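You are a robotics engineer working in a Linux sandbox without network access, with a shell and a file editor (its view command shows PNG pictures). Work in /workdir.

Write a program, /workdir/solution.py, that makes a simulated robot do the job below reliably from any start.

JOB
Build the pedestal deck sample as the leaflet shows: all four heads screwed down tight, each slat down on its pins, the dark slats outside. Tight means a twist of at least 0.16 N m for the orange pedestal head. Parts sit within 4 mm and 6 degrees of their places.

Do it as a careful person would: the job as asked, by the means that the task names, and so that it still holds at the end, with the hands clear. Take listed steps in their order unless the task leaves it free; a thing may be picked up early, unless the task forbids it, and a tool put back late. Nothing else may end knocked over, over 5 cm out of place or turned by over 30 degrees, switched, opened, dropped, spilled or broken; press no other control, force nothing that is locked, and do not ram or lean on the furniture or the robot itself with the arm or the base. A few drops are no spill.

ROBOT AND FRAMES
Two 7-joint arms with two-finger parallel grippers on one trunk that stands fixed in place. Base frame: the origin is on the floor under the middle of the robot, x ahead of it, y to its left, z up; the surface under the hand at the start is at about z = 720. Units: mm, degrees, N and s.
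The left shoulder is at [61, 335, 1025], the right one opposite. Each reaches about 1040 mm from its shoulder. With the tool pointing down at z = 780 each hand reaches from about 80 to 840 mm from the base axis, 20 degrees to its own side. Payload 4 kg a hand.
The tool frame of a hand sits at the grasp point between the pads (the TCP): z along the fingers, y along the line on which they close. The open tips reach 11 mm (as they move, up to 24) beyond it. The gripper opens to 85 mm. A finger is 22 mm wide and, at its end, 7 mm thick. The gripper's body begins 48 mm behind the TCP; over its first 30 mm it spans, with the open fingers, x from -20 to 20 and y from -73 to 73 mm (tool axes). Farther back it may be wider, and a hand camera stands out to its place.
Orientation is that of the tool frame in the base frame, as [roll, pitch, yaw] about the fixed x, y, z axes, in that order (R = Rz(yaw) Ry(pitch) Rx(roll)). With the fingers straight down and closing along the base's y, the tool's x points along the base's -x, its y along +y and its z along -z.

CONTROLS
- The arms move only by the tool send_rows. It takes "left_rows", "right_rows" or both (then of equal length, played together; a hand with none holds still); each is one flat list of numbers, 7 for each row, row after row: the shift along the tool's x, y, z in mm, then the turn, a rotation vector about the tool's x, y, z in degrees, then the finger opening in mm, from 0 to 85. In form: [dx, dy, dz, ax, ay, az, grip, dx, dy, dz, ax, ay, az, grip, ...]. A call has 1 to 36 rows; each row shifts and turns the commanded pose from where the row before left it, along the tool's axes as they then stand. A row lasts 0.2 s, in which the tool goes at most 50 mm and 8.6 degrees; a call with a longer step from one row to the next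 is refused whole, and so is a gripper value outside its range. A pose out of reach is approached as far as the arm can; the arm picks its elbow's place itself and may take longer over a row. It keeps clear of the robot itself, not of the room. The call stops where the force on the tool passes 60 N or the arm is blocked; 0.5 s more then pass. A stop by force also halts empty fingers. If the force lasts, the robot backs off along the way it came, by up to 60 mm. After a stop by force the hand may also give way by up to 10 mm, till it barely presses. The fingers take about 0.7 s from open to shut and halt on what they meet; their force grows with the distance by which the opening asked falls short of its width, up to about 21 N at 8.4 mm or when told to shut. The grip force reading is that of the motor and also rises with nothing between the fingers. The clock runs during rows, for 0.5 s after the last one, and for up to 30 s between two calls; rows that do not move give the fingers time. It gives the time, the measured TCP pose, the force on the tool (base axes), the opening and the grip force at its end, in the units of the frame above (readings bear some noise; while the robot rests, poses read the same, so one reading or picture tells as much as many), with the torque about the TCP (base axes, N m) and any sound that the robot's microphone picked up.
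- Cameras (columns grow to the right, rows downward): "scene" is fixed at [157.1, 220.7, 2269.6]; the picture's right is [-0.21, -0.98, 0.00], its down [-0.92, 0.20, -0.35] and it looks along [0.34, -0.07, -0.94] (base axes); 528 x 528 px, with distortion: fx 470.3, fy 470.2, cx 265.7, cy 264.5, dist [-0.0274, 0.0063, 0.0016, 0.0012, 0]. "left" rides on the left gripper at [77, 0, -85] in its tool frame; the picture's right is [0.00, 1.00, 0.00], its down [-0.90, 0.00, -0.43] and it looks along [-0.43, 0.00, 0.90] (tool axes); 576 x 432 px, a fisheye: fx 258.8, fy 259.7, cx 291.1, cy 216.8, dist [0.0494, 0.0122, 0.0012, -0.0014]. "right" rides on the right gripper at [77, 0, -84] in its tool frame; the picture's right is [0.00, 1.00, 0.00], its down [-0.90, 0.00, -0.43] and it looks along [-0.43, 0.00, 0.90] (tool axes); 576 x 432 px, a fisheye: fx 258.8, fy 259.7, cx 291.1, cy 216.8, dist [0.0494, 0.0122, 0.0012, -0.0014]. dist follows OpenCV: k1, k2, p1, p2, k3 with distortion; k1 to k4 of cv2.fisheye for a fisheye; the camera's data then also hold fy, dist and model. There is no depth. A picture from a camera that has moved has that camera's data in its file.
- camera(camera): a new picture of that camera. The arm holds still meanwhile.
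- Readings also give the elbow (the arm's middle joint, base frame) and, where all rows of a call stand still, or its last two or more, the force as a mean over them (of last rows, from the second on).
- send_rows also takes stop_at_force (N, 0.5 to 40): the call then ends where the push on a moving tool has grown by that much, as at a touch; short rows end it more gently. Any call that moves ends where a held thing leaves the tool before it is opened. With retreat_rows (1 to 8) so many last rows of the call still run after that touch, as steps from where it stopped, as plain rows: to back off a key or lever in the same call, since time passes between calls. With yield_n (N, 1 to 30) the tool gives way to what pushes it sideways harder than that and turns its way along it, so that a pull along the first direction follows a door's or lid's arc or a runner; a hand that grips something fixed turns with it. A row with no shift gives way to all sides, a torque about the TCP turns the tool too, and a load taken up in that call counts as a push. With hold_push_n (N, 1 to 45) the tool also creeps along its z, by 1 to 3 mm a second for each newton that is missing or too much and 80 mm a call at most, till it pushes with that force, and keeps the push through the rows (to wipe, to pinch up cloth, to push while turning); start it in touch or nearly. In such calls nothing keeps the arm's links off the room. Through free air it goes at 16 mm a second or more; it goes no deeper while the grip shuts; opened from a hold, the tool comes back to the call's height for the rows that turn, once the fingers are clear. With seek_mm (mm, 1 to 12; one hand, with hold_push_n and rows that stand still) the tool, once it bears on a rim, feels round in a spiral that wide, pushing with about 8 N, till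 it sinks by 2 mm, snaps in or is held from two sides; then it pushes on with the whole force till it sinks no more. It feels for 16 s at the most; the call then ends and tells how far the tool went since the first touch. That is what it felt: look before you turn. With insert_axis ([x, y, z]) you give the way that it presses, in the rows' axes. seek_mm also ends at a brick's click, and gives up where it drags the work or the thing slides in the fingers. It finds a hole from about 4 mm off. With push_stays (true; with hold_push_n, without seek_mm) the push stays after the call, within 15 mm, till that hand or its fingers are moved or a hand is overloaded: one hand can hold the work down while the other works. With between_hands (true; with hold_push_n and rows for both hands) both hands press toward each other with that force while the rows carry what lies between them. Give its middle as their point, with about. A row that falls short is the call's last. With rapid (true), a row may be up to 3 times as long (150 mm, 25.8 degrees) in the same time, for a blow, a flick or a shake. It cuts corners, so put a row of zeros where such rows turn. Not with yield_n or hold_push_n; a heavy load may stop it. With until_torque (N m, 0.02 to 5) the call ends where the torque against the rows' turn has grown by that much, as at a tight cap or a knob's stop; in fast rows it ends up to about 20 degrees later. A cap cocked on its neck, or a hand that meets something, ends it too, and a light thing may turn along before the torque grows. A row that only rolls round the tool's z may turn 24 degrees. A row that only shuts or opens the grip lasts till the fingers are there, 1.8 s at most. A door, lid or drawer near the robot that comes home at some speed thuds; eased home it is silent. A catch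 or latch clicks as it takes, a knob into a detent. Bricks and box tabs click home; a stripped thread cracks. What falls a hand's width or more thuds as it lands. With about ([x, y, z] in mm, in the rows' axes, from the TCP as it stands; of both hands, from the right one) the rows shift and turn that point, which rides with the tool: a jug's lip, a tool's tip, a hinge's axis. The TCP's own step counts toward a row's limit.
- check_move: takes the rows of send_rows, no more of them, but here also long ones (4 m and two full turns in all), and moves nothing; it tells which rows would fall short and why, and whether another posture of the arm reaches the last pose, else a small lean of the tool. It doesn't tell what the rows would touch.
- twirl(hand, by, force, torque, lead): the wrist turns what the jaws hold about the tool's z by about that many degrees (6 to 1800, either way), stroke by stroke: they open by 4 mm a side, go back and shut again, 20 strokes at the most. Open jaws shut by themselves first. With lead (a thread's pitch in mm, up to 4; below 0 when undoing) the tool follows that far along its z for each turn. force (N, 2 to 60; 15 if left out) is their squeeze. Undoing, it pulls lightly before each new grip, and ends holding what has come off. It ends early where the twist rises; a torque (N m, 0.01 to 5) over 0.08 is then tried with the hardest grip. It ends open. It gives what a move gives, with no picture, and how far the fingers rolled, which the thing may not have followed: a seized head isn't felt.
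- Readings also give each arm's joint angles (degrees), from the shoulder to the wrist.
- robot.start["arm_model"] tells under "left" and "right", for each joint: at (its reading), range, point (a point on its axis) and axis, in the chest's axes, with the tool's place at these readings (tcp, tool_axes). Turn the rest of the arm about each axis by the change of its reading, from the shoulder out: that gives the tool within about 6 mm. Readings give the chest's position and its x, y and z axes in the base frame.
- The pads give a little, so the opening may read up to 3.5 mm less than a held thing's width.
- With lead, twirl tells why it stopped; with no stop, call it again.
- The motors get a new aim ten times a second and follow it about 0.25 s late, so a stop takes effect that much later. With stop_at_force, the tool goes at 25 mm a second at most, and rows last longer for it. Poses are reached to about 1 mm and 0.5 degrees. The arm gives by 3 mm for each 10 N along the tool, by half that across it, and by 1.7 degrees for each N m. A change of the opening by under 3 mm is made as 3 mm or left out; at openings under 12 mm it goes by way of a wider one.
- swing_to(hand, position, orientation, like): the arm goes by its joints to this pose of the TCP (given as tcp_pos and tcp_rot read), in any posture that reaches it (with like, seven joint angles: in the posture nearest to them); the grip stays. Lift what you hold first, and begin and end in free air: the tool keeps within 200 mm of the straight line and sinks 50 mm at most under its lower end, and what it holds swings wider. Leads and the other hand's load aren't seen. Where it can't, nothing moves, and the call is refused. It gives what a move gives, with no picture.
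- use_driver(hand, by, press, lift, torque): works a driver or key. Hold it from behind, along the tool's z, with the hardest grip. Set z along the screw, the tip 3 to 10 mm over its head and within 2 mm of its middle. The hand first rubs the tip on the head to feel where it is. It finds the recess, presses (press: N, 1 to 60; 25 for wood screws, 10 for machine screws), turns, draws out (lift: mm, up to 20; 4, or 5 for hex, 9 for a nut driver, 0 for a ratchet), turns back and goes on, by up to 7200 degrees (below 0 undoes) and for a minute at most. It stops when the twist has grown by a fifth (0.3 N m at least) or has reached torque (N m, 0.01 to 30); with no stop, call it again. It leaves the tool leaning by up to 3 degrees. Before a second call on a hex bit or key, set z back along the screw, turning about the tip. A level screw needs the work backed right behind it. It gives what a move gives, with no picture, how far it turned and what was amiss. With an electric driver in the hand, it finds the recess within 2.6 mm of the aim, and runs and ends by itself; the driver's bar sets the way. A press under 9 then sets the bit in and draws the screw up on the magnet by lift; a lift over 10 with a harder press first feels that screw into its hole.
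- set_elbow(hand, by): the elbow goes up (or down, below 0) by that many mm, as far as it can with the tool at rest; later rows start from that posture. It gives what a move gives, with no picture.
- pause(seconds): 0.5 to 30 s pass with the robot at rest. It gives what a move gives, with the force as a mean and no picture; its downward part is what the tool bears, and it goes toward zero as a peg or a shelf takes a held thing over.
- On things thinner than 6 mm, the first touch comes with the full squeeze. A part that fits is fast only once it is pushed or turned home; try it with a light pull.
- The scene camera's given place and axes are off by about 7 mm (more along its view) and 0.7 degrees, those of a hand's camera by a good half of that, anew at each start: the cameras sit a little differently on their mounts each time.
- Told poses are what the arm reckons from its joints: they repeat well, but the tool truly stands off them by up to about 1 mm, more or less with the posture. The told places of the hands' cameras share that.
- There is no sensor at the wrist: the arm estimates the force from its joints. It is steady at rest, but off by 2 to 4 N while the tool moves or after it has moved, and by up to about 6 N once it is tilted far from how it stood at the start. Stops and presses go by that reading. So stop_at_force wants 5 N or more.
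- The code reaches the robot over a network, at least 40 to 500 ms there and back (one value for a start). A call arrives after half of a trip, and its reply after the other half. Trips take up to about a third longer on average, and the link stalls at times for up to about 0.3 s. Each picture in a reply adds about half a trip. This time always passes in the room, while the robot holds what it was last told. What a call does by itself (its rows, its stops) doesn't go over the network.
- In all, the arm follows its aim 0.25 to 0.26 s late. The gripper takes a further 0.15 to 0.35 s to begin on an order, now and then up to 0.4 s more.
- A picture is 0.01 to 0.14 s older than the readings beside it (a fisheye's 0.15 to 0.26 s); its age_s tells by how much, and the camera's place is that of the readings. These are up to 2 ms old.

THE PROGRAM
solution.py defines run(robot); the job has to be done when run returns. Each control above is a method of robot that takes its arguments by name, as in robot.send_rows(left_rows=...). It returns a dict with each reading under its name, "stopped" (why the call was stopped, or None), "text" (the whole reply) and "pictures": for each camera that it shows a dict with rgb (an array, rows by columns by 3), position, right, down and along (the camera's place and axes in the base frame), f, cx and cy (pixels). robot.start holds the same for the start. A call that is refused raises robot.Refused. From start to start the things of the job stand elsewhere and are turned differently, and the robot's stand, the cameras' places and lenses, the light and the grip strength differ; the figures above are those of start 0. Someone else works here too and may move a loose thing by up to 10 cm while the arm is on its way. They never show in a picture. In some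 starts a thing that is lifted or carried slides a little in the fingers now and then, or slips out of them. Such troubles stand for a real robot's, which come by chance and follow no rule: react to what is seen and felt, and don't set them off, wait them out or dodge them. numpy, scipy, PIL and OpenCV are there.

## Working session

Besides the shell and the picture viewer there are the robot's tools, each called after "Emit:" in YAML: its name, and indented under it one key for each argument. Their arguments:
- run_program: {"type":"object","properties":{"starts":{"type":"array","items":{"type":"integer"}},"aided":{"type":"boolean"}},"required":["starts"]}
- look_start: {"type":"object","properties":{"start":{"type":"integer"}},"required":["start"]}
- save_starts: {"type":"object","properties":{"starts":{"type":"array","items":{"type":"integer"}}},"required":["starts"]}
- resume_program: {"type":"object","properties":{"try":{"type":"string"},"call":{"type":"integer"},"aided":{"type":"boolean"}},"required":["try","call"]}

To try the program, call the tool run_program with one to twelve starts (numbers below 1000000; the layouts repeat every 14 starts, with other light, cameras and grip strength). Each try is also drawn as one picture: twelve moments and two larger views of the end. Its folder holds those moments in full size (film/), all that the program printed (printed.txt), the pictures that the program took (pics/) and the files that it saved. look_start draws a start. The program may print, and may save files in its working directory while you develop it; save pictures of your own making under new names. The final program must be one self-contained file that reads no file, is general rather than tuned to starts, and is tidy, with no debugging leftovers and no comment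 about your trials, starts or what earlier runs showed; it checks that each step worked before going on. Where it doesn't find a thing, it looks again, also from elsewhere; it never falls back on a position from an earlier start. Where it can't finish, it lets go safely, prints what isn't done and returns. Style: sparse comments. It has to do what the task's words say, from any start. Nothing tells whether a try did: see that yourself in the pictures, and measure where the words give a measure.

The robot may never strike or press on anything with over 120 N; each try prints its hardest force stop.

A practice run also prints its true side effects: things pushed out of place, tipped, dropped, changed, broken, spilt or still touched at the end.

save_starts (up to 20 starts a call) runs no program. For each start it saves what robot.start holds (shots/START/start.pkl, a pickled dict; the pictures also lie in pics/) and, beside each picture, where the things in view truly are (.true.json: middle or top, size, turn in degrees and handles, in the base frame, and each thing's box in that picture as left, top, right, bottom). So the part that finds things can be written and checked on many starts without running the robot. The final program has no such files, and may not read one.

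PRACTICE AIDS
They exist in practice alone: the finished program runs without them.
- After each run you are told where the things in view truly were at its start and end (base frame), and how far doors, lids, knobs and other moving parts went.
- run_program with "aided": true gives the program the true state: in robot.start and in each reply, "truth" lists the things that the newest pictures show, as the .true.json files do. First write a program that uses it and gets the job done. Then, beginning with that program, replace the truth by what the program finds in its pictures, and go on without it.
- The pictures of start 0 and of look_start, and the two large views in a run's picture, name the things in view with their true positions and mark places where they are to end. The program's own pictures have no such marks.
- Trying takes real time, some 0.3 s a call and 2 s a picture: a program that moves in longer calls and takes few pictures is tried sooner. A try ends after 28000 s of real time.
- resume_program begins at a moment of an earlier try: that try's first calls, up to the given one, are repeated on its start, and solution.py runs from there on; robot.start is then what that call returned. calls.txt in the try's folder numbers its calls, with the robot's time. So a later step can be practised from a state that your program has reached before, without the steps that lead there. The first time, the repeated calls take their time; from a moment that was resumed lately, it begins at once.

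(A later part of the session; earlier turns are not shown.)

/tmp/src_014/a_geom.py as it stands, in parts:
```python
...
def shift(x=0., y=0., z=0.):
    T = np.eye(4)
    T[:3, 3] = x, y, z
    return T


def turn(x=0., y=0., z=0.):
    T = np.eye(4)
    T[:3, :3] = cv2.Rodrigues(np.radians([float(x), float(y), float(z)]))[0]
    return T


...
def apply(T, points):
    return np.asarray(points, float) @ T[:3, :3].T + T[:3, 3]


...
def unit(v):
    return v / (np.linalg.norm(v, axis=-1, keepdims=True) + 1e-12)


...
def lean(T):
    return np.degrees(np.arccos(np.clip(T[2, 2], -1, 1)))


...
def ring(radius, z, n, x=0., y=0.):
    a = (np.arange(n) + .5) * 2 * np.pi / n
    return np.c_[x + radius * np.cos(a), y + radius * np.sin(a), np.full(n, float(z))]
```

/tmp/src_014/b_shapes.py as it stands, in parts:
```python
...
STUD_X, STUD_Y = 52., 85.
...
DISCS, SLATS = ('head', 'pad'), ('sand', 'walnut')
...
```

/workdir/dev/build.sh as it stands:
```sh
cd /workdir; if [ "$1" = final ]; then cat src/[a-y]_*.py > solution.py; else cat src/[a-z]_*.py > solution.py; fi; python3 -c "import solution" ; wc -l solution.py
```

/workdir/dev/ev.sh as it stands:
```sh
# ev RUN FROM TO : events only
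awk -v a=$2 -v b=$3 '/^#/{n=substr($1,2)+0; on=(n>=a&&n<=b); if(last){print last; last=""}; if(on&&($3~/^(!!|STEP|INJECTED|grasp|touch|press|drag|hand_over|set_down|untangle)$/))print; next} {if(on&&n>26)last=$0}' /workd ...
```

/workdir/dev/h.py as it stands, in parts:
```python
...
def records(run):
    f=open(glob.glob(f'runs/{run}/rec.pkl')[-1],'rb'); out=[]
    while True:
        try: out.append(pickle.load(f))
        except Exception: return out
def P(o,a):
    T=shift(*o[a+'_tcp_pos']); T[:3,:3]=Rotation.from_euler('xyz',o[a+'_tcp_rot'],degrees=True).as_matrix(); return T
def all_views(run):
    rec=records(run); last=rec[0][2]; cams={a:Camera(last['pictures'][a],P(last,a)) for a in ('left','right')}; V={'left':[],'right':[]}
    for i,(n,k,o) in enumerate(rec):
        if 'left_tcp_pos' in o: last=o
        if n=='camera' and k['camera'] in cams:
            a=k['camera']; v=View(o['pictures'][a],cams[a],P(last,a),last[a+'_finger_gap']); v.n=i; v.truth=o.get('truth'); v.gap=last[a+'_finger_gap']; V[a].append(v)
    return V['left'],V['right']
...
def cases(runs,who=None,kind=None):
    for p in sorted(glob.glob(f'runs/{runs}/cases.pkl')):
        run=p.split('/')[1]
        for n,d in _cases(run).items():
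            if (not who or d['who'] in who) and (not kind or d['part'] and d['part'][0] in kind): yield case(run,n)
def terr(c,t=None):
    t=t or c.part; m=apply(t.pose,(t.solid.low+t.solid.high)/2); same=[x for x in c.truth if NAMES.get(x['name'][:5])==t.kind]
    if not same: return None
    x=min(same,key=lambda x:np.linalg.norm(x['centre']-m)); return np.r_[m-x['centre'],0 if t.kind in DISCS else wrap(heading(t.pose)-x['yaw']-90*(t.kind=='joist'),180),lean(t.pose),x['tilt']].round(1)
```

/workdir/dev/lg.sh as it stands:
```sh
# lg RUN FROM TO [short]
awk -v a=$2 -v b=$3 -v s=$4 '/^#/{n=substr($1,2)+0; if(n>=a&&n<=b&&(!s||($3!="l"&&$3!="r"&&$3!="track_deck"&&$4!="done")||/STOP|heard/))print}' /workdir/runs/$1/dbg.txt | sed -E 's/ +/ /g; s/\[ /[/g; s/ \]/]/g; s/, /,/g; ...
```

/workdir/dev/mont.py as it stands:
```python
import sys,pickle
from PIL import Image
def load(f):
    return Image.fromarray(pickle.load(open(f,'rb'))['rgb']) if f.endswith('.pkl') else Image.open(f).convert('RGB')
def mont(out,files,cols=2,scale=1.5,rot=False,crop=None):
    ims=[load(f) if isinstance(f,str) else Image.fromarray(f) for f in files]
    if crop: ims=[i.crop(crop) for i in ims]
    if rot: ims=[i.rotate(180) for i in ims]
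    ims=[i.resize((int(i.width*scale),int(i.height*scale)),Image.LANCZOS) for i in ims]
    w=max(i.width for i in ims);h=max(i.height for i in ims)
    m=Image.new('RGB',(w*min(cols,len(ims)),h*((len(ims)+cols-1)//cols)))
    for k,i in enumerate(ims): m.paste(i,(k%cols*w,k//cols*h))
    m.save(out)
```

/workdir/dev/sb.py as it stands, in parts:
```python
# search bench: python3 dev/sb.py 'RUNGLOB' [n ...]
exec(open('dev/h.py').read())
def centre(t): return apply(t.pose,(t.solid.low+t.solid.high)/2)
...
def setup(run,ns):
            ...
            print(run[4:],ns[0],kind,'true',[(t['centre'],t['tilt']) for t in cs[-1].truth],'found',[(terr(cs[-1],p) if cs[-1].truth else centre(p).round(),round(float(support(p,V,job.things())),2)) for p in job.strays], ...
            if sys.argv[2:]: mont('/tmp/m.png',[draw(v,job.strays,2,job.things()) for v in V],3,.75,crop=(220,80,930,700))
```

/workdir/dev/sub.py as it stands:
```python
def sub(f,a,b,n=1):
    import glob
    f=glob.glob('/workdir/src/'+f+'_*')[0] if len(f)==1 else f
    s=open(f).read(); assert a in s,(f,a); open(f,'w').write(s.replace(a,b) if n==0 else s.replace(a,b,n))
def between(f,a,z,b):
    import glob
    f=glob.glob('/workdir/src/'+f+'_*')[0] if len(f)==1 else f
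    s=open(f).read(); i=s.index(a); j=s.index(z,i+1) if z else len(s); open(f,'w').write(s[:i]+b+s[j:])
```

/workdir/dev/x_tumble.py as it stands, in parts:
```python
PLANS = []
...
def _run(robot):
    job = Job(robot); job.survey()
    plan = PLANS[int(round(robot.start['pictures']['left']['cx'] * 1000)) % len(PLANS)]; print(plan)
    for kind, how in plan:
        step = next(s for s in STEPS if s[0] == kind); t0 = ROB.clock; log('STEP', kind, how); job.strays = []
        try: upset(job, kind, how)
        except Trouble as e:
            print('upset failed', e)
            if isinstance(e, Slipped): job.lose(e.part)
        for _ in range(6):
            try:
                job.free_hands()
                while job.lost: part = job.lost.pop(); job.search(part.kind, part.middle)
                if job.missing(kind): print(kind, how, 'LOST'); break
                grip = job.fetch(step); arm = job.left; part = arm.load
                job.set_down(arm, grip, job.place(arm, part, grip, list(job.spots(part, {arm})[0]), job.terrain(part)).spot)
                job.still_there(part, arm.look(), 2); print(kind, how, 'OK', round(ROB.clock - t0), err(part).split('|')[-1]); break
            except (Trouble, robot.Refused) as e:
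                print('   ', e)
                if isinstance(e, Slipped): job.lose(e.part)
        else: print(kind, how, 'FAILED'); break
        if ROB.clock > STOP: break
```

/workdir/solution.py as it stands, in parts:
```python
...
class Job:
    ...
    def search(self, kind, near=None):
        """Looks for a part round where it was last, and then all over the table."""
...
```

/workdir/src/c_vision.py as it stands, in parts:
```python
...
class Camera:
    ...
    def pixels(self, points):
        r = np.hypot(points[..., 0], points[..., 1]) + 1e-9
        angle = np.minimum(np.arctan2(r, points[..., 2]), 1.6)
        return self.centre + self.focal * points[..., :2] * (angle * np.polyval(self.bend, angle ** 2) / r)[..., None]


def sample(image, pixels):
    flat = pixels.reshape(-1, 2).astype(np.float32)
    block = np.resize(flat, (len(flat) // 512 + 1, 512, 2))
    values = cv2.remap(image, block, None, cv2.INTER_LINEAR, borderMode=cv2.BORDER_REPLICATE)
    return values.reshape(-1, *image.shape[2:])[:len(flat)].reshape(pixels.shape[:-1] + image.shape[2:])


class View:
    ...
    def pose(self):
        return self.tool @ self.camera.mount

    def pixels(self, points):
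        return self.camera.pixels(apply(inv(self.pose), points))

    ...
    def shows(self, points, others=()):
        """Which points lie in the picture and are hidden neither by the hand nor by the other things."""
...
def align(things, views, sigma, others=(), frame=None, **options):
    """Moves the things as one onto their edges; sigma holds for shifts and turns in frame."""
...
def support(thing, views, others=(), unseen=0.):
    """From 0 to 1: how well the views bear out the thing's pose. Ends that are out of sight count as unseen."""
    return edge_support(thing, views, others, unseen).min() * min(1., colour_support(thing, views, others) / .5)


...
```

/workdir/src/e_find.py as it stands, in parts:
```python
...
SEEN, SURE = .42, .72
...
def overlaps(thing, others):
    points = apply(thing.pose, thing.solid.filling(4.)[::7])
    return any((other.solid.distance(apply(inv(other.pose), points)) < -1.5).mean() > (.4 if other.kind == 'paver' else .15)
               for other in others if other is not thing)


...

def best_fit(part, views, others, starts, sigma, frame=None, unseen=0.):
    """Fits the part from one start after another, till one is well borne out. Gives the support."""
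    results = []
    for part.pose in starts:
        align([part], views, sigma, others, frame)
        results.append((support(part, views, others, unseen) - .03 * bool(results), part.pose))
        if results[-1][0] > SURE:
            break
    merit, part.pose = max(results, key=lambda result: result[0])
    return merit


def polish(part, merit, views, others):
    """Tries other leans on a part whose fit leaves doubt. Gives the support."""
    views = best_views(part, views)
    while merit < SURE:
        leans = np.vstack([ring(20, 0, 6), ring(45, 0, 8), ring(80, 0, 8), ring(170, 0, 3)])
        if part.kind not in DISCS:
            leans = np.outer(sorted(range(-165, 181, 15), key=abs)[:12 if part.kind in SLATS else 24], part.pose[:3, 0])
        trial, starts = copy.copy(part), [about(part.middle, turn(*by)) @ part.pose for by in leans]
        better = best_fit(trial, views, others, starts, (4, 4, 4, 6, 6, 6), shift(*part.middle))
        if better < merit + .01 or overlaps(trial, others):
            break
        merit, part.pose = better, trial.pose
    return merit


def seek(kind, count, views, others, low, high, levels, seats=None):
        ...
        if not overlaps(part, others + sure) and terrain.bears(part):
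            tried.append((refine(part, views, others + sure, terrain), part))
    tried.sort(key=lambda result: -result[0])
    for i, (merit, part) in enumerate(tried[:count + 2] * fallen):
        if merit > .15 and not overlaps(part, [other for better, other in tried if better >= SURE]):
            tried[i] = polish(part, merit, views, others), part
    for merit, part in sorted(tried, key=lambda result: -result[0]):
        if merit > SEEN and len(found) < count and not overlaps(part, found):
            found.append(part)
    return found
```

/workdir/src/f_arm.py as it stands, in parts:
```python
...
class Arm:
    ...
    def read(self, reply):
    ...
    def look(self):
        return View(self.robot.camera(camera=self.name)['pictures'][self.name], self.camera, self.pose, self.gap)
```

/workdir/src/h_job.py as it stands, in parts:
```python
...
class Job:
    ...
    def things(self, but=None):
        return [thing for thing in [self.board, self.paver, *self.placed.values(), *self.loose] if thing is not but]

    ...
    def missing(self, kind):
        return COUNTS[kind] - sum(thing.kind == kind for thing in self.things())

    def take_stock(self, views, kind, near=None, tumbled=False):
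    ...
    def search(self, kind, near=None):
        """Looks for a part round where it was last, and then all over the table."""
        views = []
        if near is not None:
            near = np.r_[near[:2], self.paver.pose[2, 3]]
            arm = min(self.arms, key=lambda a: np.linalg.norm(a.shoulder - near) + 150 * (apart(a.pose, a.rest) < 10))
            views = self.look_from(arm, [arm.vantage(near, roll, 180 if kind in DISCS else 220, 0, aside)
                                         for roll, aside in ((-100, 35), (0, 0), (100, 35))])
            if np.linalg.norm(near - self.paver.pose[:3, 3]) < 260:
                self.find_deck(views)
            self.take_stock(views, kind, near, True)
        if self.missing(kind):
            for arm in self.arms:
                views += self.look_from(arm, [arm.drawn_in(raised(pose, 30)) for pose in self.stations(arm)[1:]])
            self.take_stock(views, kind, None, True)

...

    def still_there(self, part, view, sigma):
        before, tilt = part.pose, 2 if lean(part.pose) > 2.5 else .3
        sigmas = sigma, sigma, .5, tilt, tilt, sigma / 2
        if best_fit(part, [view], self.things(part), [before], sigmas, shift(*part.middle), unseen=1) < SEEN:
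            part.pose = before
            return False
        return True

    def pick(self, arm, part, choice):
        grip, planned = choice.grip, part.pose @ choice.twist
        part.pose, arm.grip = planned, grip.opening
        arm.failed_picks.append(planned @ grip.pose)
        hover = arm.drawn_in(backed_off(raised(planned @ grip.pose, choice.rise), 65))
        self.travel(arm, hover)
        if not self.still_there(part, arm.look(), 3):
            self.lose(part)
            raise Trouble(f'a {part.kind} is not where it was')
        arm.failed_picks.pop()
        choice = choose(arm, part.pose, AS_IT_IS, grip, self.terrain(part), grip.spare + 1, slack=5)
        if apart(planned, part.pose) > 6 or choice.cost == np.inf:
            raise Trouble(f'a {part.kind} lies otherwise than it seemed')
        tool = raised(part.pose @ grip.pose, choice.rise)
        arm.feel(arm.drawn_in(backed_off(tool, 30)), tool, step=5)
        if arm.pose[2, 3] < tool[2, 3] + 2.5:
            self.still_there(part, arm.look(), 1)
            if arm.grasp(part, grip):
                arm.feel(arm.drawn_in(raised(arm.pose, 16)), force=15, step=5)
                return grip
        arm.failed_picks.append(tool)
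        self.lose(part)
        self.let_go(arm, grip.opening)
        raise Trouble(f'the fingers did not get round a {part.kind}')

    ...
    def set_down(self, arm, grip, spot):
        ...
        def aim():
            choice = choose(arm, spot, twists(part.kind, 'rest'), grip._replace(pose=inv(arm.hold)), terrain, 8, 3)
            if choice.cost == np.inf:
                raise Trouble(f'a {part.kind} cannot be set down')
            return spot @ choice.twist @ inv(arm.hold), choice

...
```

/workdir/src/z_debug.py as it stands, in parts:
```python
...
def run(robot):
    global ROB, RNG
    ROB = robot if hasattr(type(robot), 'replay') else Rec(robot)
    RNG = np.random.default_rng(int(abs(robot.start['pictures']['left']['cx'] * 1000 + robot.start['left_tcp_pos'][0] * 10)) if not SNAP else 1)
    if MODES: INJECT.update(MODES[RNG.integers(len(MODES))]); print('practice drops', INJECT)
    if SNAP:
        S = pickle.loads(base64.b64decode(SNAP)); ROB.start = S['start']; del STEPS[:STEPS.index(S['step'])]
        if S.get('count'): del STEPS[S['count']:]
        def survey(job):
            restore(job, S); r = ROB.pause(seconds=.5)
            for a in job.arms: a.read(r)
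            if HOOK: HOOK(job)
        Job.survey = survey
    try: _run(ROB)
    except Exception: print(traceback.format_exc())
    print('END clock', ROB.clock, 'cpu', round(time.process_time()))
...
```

```bash
cd /workdir; grep -c "hand_over done" runs/015_*/dbg.txt | sed 's/runs.015_start//; s/.dbg.txt//' | tr '\n' ' '; sh dev/lg.sh 015_start43 240 248 s | cut -c1-170; grep -h -B1 "cannot be set down" runs/015_*/dbg.txt | sed -E 's/ +/ /g' | cut -c1-170; ls runs/015*/cases.pkl; cat > /tmp/a.py <<'E'
exec(open('dev/h.py').read())
ims=[]
for s in (40,41,46,50):
    rec=records('015_start%d'%s); got=[]
    for n,(w,k,o) in enumerate(rec):
        if 'left_tcp_pos' in o: last=o
        if w=='camera':
            tr=o['truth']['things'] if isinstance(o['truth'],dict) else o['truth']
            for t in tr:
                d=np.linalg.norm(np.subtract(t['centre'],last[k['camera']+'_tcp_pos']))
                if 'slat' in t['name'] and t['tilt']>170 and d<240: got.append((n,d,o['pictures'][k['camera']]['rgb']))
    print(s,[(n,round(d)) for n,d,_ in got])
    ims+=[np.asarray(min(got,key=lambda g:g[1])[2]),np.asarray(max(got,key=lambda g:g[1])[2])]
mont('/tmp/m.png',ims[::2]+ims[1::2],4,1,crop=(100,0,480,380))
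E
python3 /tmp/a.py
```

```text
40:1 41:0 42:0 43:0 44:0 45:0 46:2 47:0 48:0 49:2 50:2 51:0 #242 t486 still_there merit 0.91 moved [-1.1 -0.9 -0.1] [0.4 0.1 1.3]; sand at [754.3 -127.3 755.2] yaw -0.1 lean 89.6 | err [-1.7 -0.3 0.2] yaw -0.1 tilt 90
#244 t490 still_there merit 0.78 moved [-0. 0.1 -0.1] [-0.3 0.1 0.7]; sand at [754.3 -127.1 755.] yaw -0.1 lean 90.0 | err [-1.7 -0.1 -0.] yaw -0.1 tilt 90
#245 t491 grasp right True gap 19.9 of 20 tilt 1
#248 t495 measure_hold merit 0.93 moved [-17.5 -0.9 1.1] [-0.1 -0.1 -1.7]; sand at [660.2 -90.8 840.6] yaw -0.9 lean 45.0 | err [-19.8 -0.8 0.6] yaw 0.1 tilt 45
#248 t495 !! hand_over a sand cannot be handed over
#181 t425 pick done
#181 t425 !! set_down a sand cannot be set down
--
#45 t94 pick done
#45 t94 !! set_down a sand cannot be set down
--
#142 t318 pick done
#142 t318 !! set_down a sand cannot be set down
runs/015_start40/cases.pkl
40 [(143, 205), (145, 216), (147, 233), (149, 83), (151, 31), (155, 30), (160, 72), (162, 124), (164, 98), (189, 229), (191, 217), (193, 125), (195, 99), (199, 105), (204, 116)]
41 [(127, 225), (129, 211), (131, 202), (133, 86), (135, 33), (139, 33), (144, 80), (146, 121), (148, 93), (167, 85), (172, 98)]
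46 [(161, 36), (166, 76), (168, 118), (170, 88), (189, 109), (194, 120)]
50 [(140, 32), (145, 76)]
```

View /tmp/m.png

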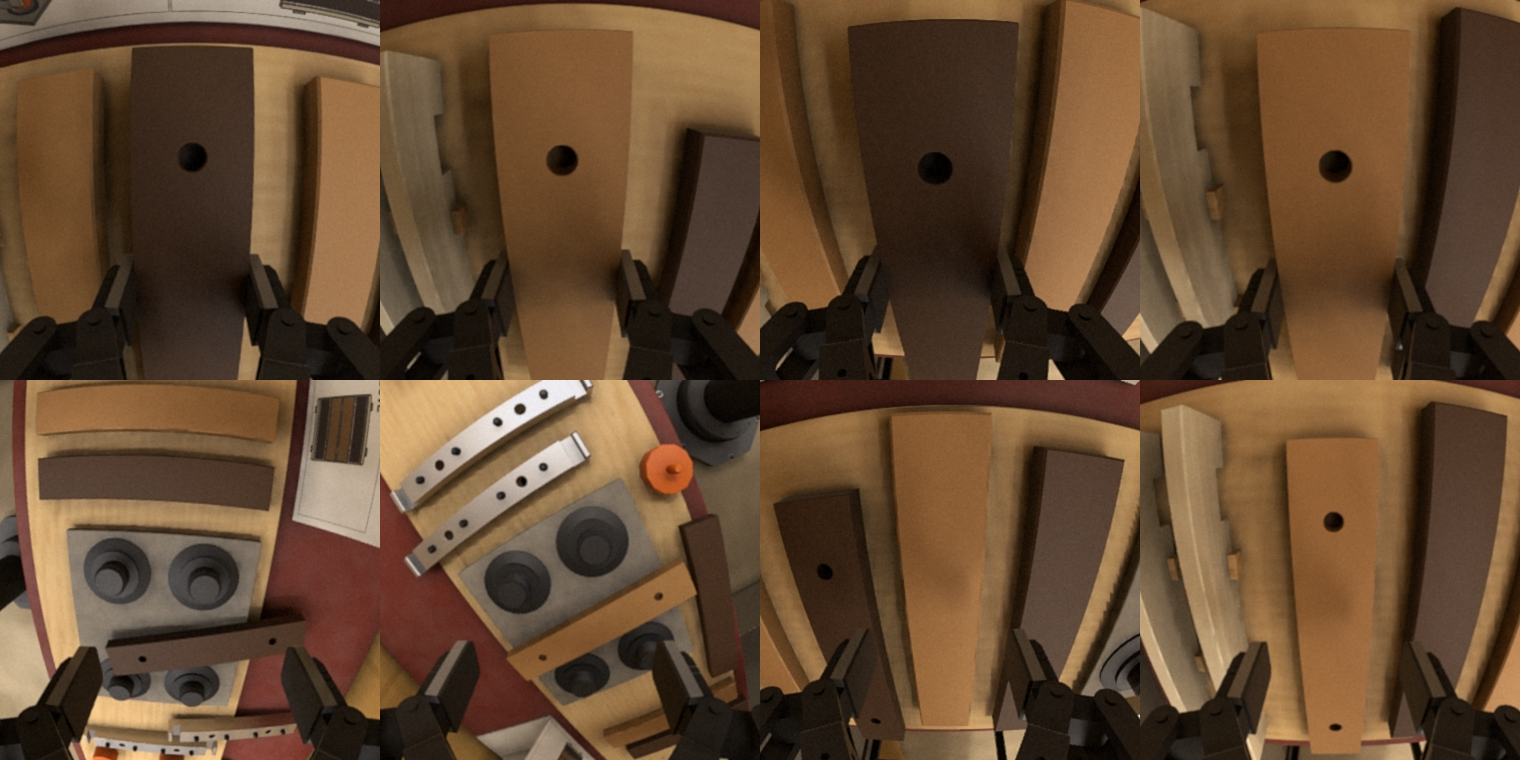

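```bash
cd /workdir; python3 - <<'E'
exec(open('dev/sub.py').read())
between('e','def best_fit(','def polish(','''def hole_contrast(slat, view):
    """How much darker than its surround the top of a slat is at the places of its holes."""
    contrast = 0.
    for x in (-STUD_Y, STUD_Y):
        points = apply(slat.pose, np.vstack([ring(1.5, 19.5, 4, x), ring(11, 19.5, 10, x)]))
        if view.shows(points).all() and unit(view.pose[:3, 3] - points[0]) @ slat.pose[:3, 2] > .25:
            shade = sample(view.tints, view.pixels(points))[:, 2]
            contrast = max(contrast, shade[4:].min() - shade[:4].mean())
    return contrast


def tell_sides(part, views):
    if part.kind in SLATS and max(hole_contrast(part, view) for view in views) > .25:
        part.pose = part.pose @ shift(z=19.5) @ turn(x=180)


def best_fit(part, views, others, starts, sigma, frame=None, unseen=0.):
    """Fits the part from one start after another, till one is well borne out. Gives the support."""
    results = []
    for part.pose in starts:
        align([part], views, sigma, others, frame)
        merit = support(part, views, others) - .03 if results else support(part, views, others, unseen)
        results.append((merit, part.pose))
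        if merit > SURE:
            break
    merit, part.pose = max(results, key=lambda result: result[0])
    tell_sides(part, views)
    return merit


''')
sub('e','''            found.append(part)
''','''            tell_sides(part, views)
            found.append(part)
''')
sub('e',', ring(80, 0, 8), ring(170, 0, 3)])',', ring(80, 0, 8)])')
sub('h','def still_there(self, part, view, sigma):','def still_there(self, part, views, sigma):')
sub('h','best_fit(part, [view], self.things(part), [before]','best_fit(part, views, self.things(part), [before]')
sub('h','self.still_there(part, arm.look(), ','self.still_there(part, [arm.look()], ',0)
sub('dev/x_tumble.py','job.still_there(part, arm.look(), ','job.still_there(part, [arm.look()], ',0)
sub('dev/x_tumble.py',"PLANS[int(round(robot.start['pictures']['left']['cx'] * 1000)) % len(PLANS)]","PLANS[RNG.integers(len(PLANS))]")
sub('h','''            self.take_stock(views, kind, near, True)
''','''            doubtful = [part for part in self.loose
                        if np.linalg.norm(part.middle - near) < 200 and not self.still_there(part, views, 3)]
            self.loose = [part for part in self.loose if part not in doubtful]
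            self.take_stock(views, kind, near, True)
            for part in doubtful:
                if part.kind != kind and not self.still_there(part, views, 3):
                    self.take_stock(views, part.kind, part.middle, True)
                if self.missing(part.kind) and not overlaps(part, self.loose):
                    self.loose.append(part)
''')
sub('h','grip._replace(pose=inv(arm.hold)), terrain, 8, 3)','grip._replace(pose=inv(arm.hold)), terrain, 9, 6)')
sub('z','except Exception: print(traceback.format_exc())','''except RuntimeError as e: print(e)
    except Exception: print(traceback.format_exc()[-700:])''')
E
ls runs/015*/cases.pkl | wc -l; cat > /tmp/a.py <<'E'
exec(open('dev/h.py').read())
R={0:[],1:[]}
for g in ('015_start4[016]','014_start3[38]'):
  for c in cases(g,kind=SLATS):
    if c.who=='look_from': continue
    align([c.part],[c.view],(3,3,1,1,1,1),c.others); e=terr(c)
    if e is None or np.abs(e[:3]).max()>4 or 20<e[5]<160 or lean(c.part.pose)>20: continue
    R[int(e[5]>90)].append(round(float(hole_contrast(c.part,c.view)),2))
print(len(R[0]),sorted(R[0])[-8:]); print(sorted(R[1]))
E
export OMP_NUM_THREADS=1 OPENBLAS_NUM_THREADS=1; python3 /tmp/a.py; sh dev/ev.sh 015_start40 66 125 | cut -c1-110; sh dev/ev.sh 015_start46 95 125 | cut -c1-110
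```

```text
4
81 [0.0, 0.0, 0.0, 0.0, 0.0, 0.0, 0.0, 0.0]
[0.63, 0.9, 1.28, 1.33, 1.34, 1.57, 1.73, 1.78, 1.95, 2.01]
#70 grasp left True gap 48.0 of 48 tilt 0
#74 INJECTED sand roll [673. 274. 817.] -56 17
 sand at [682.3 254.1 765.3] yaw 66.3 lean 179.0 | err [0.3 0.1 -0.7] yaw 0.3 tilt 0
#86 grasp right True gap 48.0 of 48 tilt 19
#92 grasp left True gap 20.0 of 20 tilt 45
#94 hand_over done
#99 set_down done
#102 !! pick a sand is not where it was
 sand at [668. 29.6 746.9] yaw 0.3 lean 17.4 | err [-1. 0.6 -1.1] yaw 0.3 tilt 18
#113 !! pick the fingers did not get round a sand
 sand at [669.2 29.9 747.5] yaw 0.1 lean 17.8 | err [-0.8 -0.1 -0.5] yaw 0.1 tilt 19
#124 grasp left True gap 48.0 of 48 tilt 19
#95 grasp left True gap 48.0 of 48 tilt 0
#99 INJECTED walnut roll [708. 465. 810.] -45 36
 walnut at [717.5 454.4 760.6] yaw 36.8 lean 179.2 | err [-0.5 -0.6 -0.4] yaw -0.2 tilt 0
#107 !! pick a walnut is not where it was
 walnut at [717.7 454.3 760.5] yaw 36.8 lean 179.0 | err [-0.3 -0.7 -0.5] yaw -0.2 tilt 0
#118 grasp left True gap 48.0 of 48 tilt 1
#125 set_down done
```

```bash
cd /workdir; python3 - <<'E'
exec(open('dev/sub.py').read())
between('e','def tell_sides(','def best_fit(','''def tell_sides(part, views, known=True):
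    """Only its holes tell a slat's underside."""
    flip = shift(z=19.5) @ turn(x=180)
    if part.kind in SLATS:
        if not known and part.pose[2, 2] < 0:
            part.pose = part.pose @ flip
        if max(hole_contrast(part, view) for view in views) > .25:
            part.pose = part.pose @ flip


''')
sub('e','''            tell_sides(part, views)
            found''','''            tell_sides(part, views, known=False)
            found''')
sub('dev/x_tumble.py',"plan = PLANS[RNG.integers(len(PLANS))]; print(plan)","plan = [PLANS[i] for i in RNG.permutation(len(PLANS))]")
E
sh dev/build.sh; cat dev/x_tumble.py >> solution.py; cat >> solution.py <<'E'
LIMIT, STOP = 760, 520
PLANS += [('rim','roll'),('rim','deck'),('joist','roll'),('joist','deck'),('pad','deck'),('pad','deck'),('pad','roll'),('head','roll'),('head','deck'),('head','deck'),('walnut','roll')]
E
export OMP_NUM_THREADS=1 OPENBLAS_NUM_THREADS=1; NEW=1 timeout 300 python3 dev/rp.py 014_start33 2>&1 | tail -3 | cut -c1-200; cat > /tmp/a.py <<'E'
import sys; sys.argv=['x']; __name__='x'
exec(open('dev/sb.py').read())
cs,others,near,want=setup('015_start49',[167,169,171])
job=Job.__new__(Job); job.board,job.paver=cs[-1].others[:2]; job.loose=cs[-1].others[2:]; job.placed={}; job.strays=[]
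class A: shoulder=np.zeros(3); pose=rest=np.eye(4); vantage=lambda *a:0
job.arms=[A()]; job.look_from=lambda *a:[c.view for c in cs]
t=time.time(); job.search('sand',np.array([669,453,740.]))
print([(p.kind,terr(cs[-1],p)) for p in job.strays],len(job.loose),time.time()-t)
E
python3 /tmp/a.py
```

```text
1811 solution.py
#27 t61 !! travel the left arm did not get there (out of reach)
upset failed the left arm did not get there (out of reach)
diverged at 28
[('sand', array([ 0.8, -0.6, -0.4, -0.3,  0.1,  0. ])), ('walnut', array([ 1. , -0.1, -0.7, -0.1,  0.1,  0. ]))] 16 22.864073991775513
```

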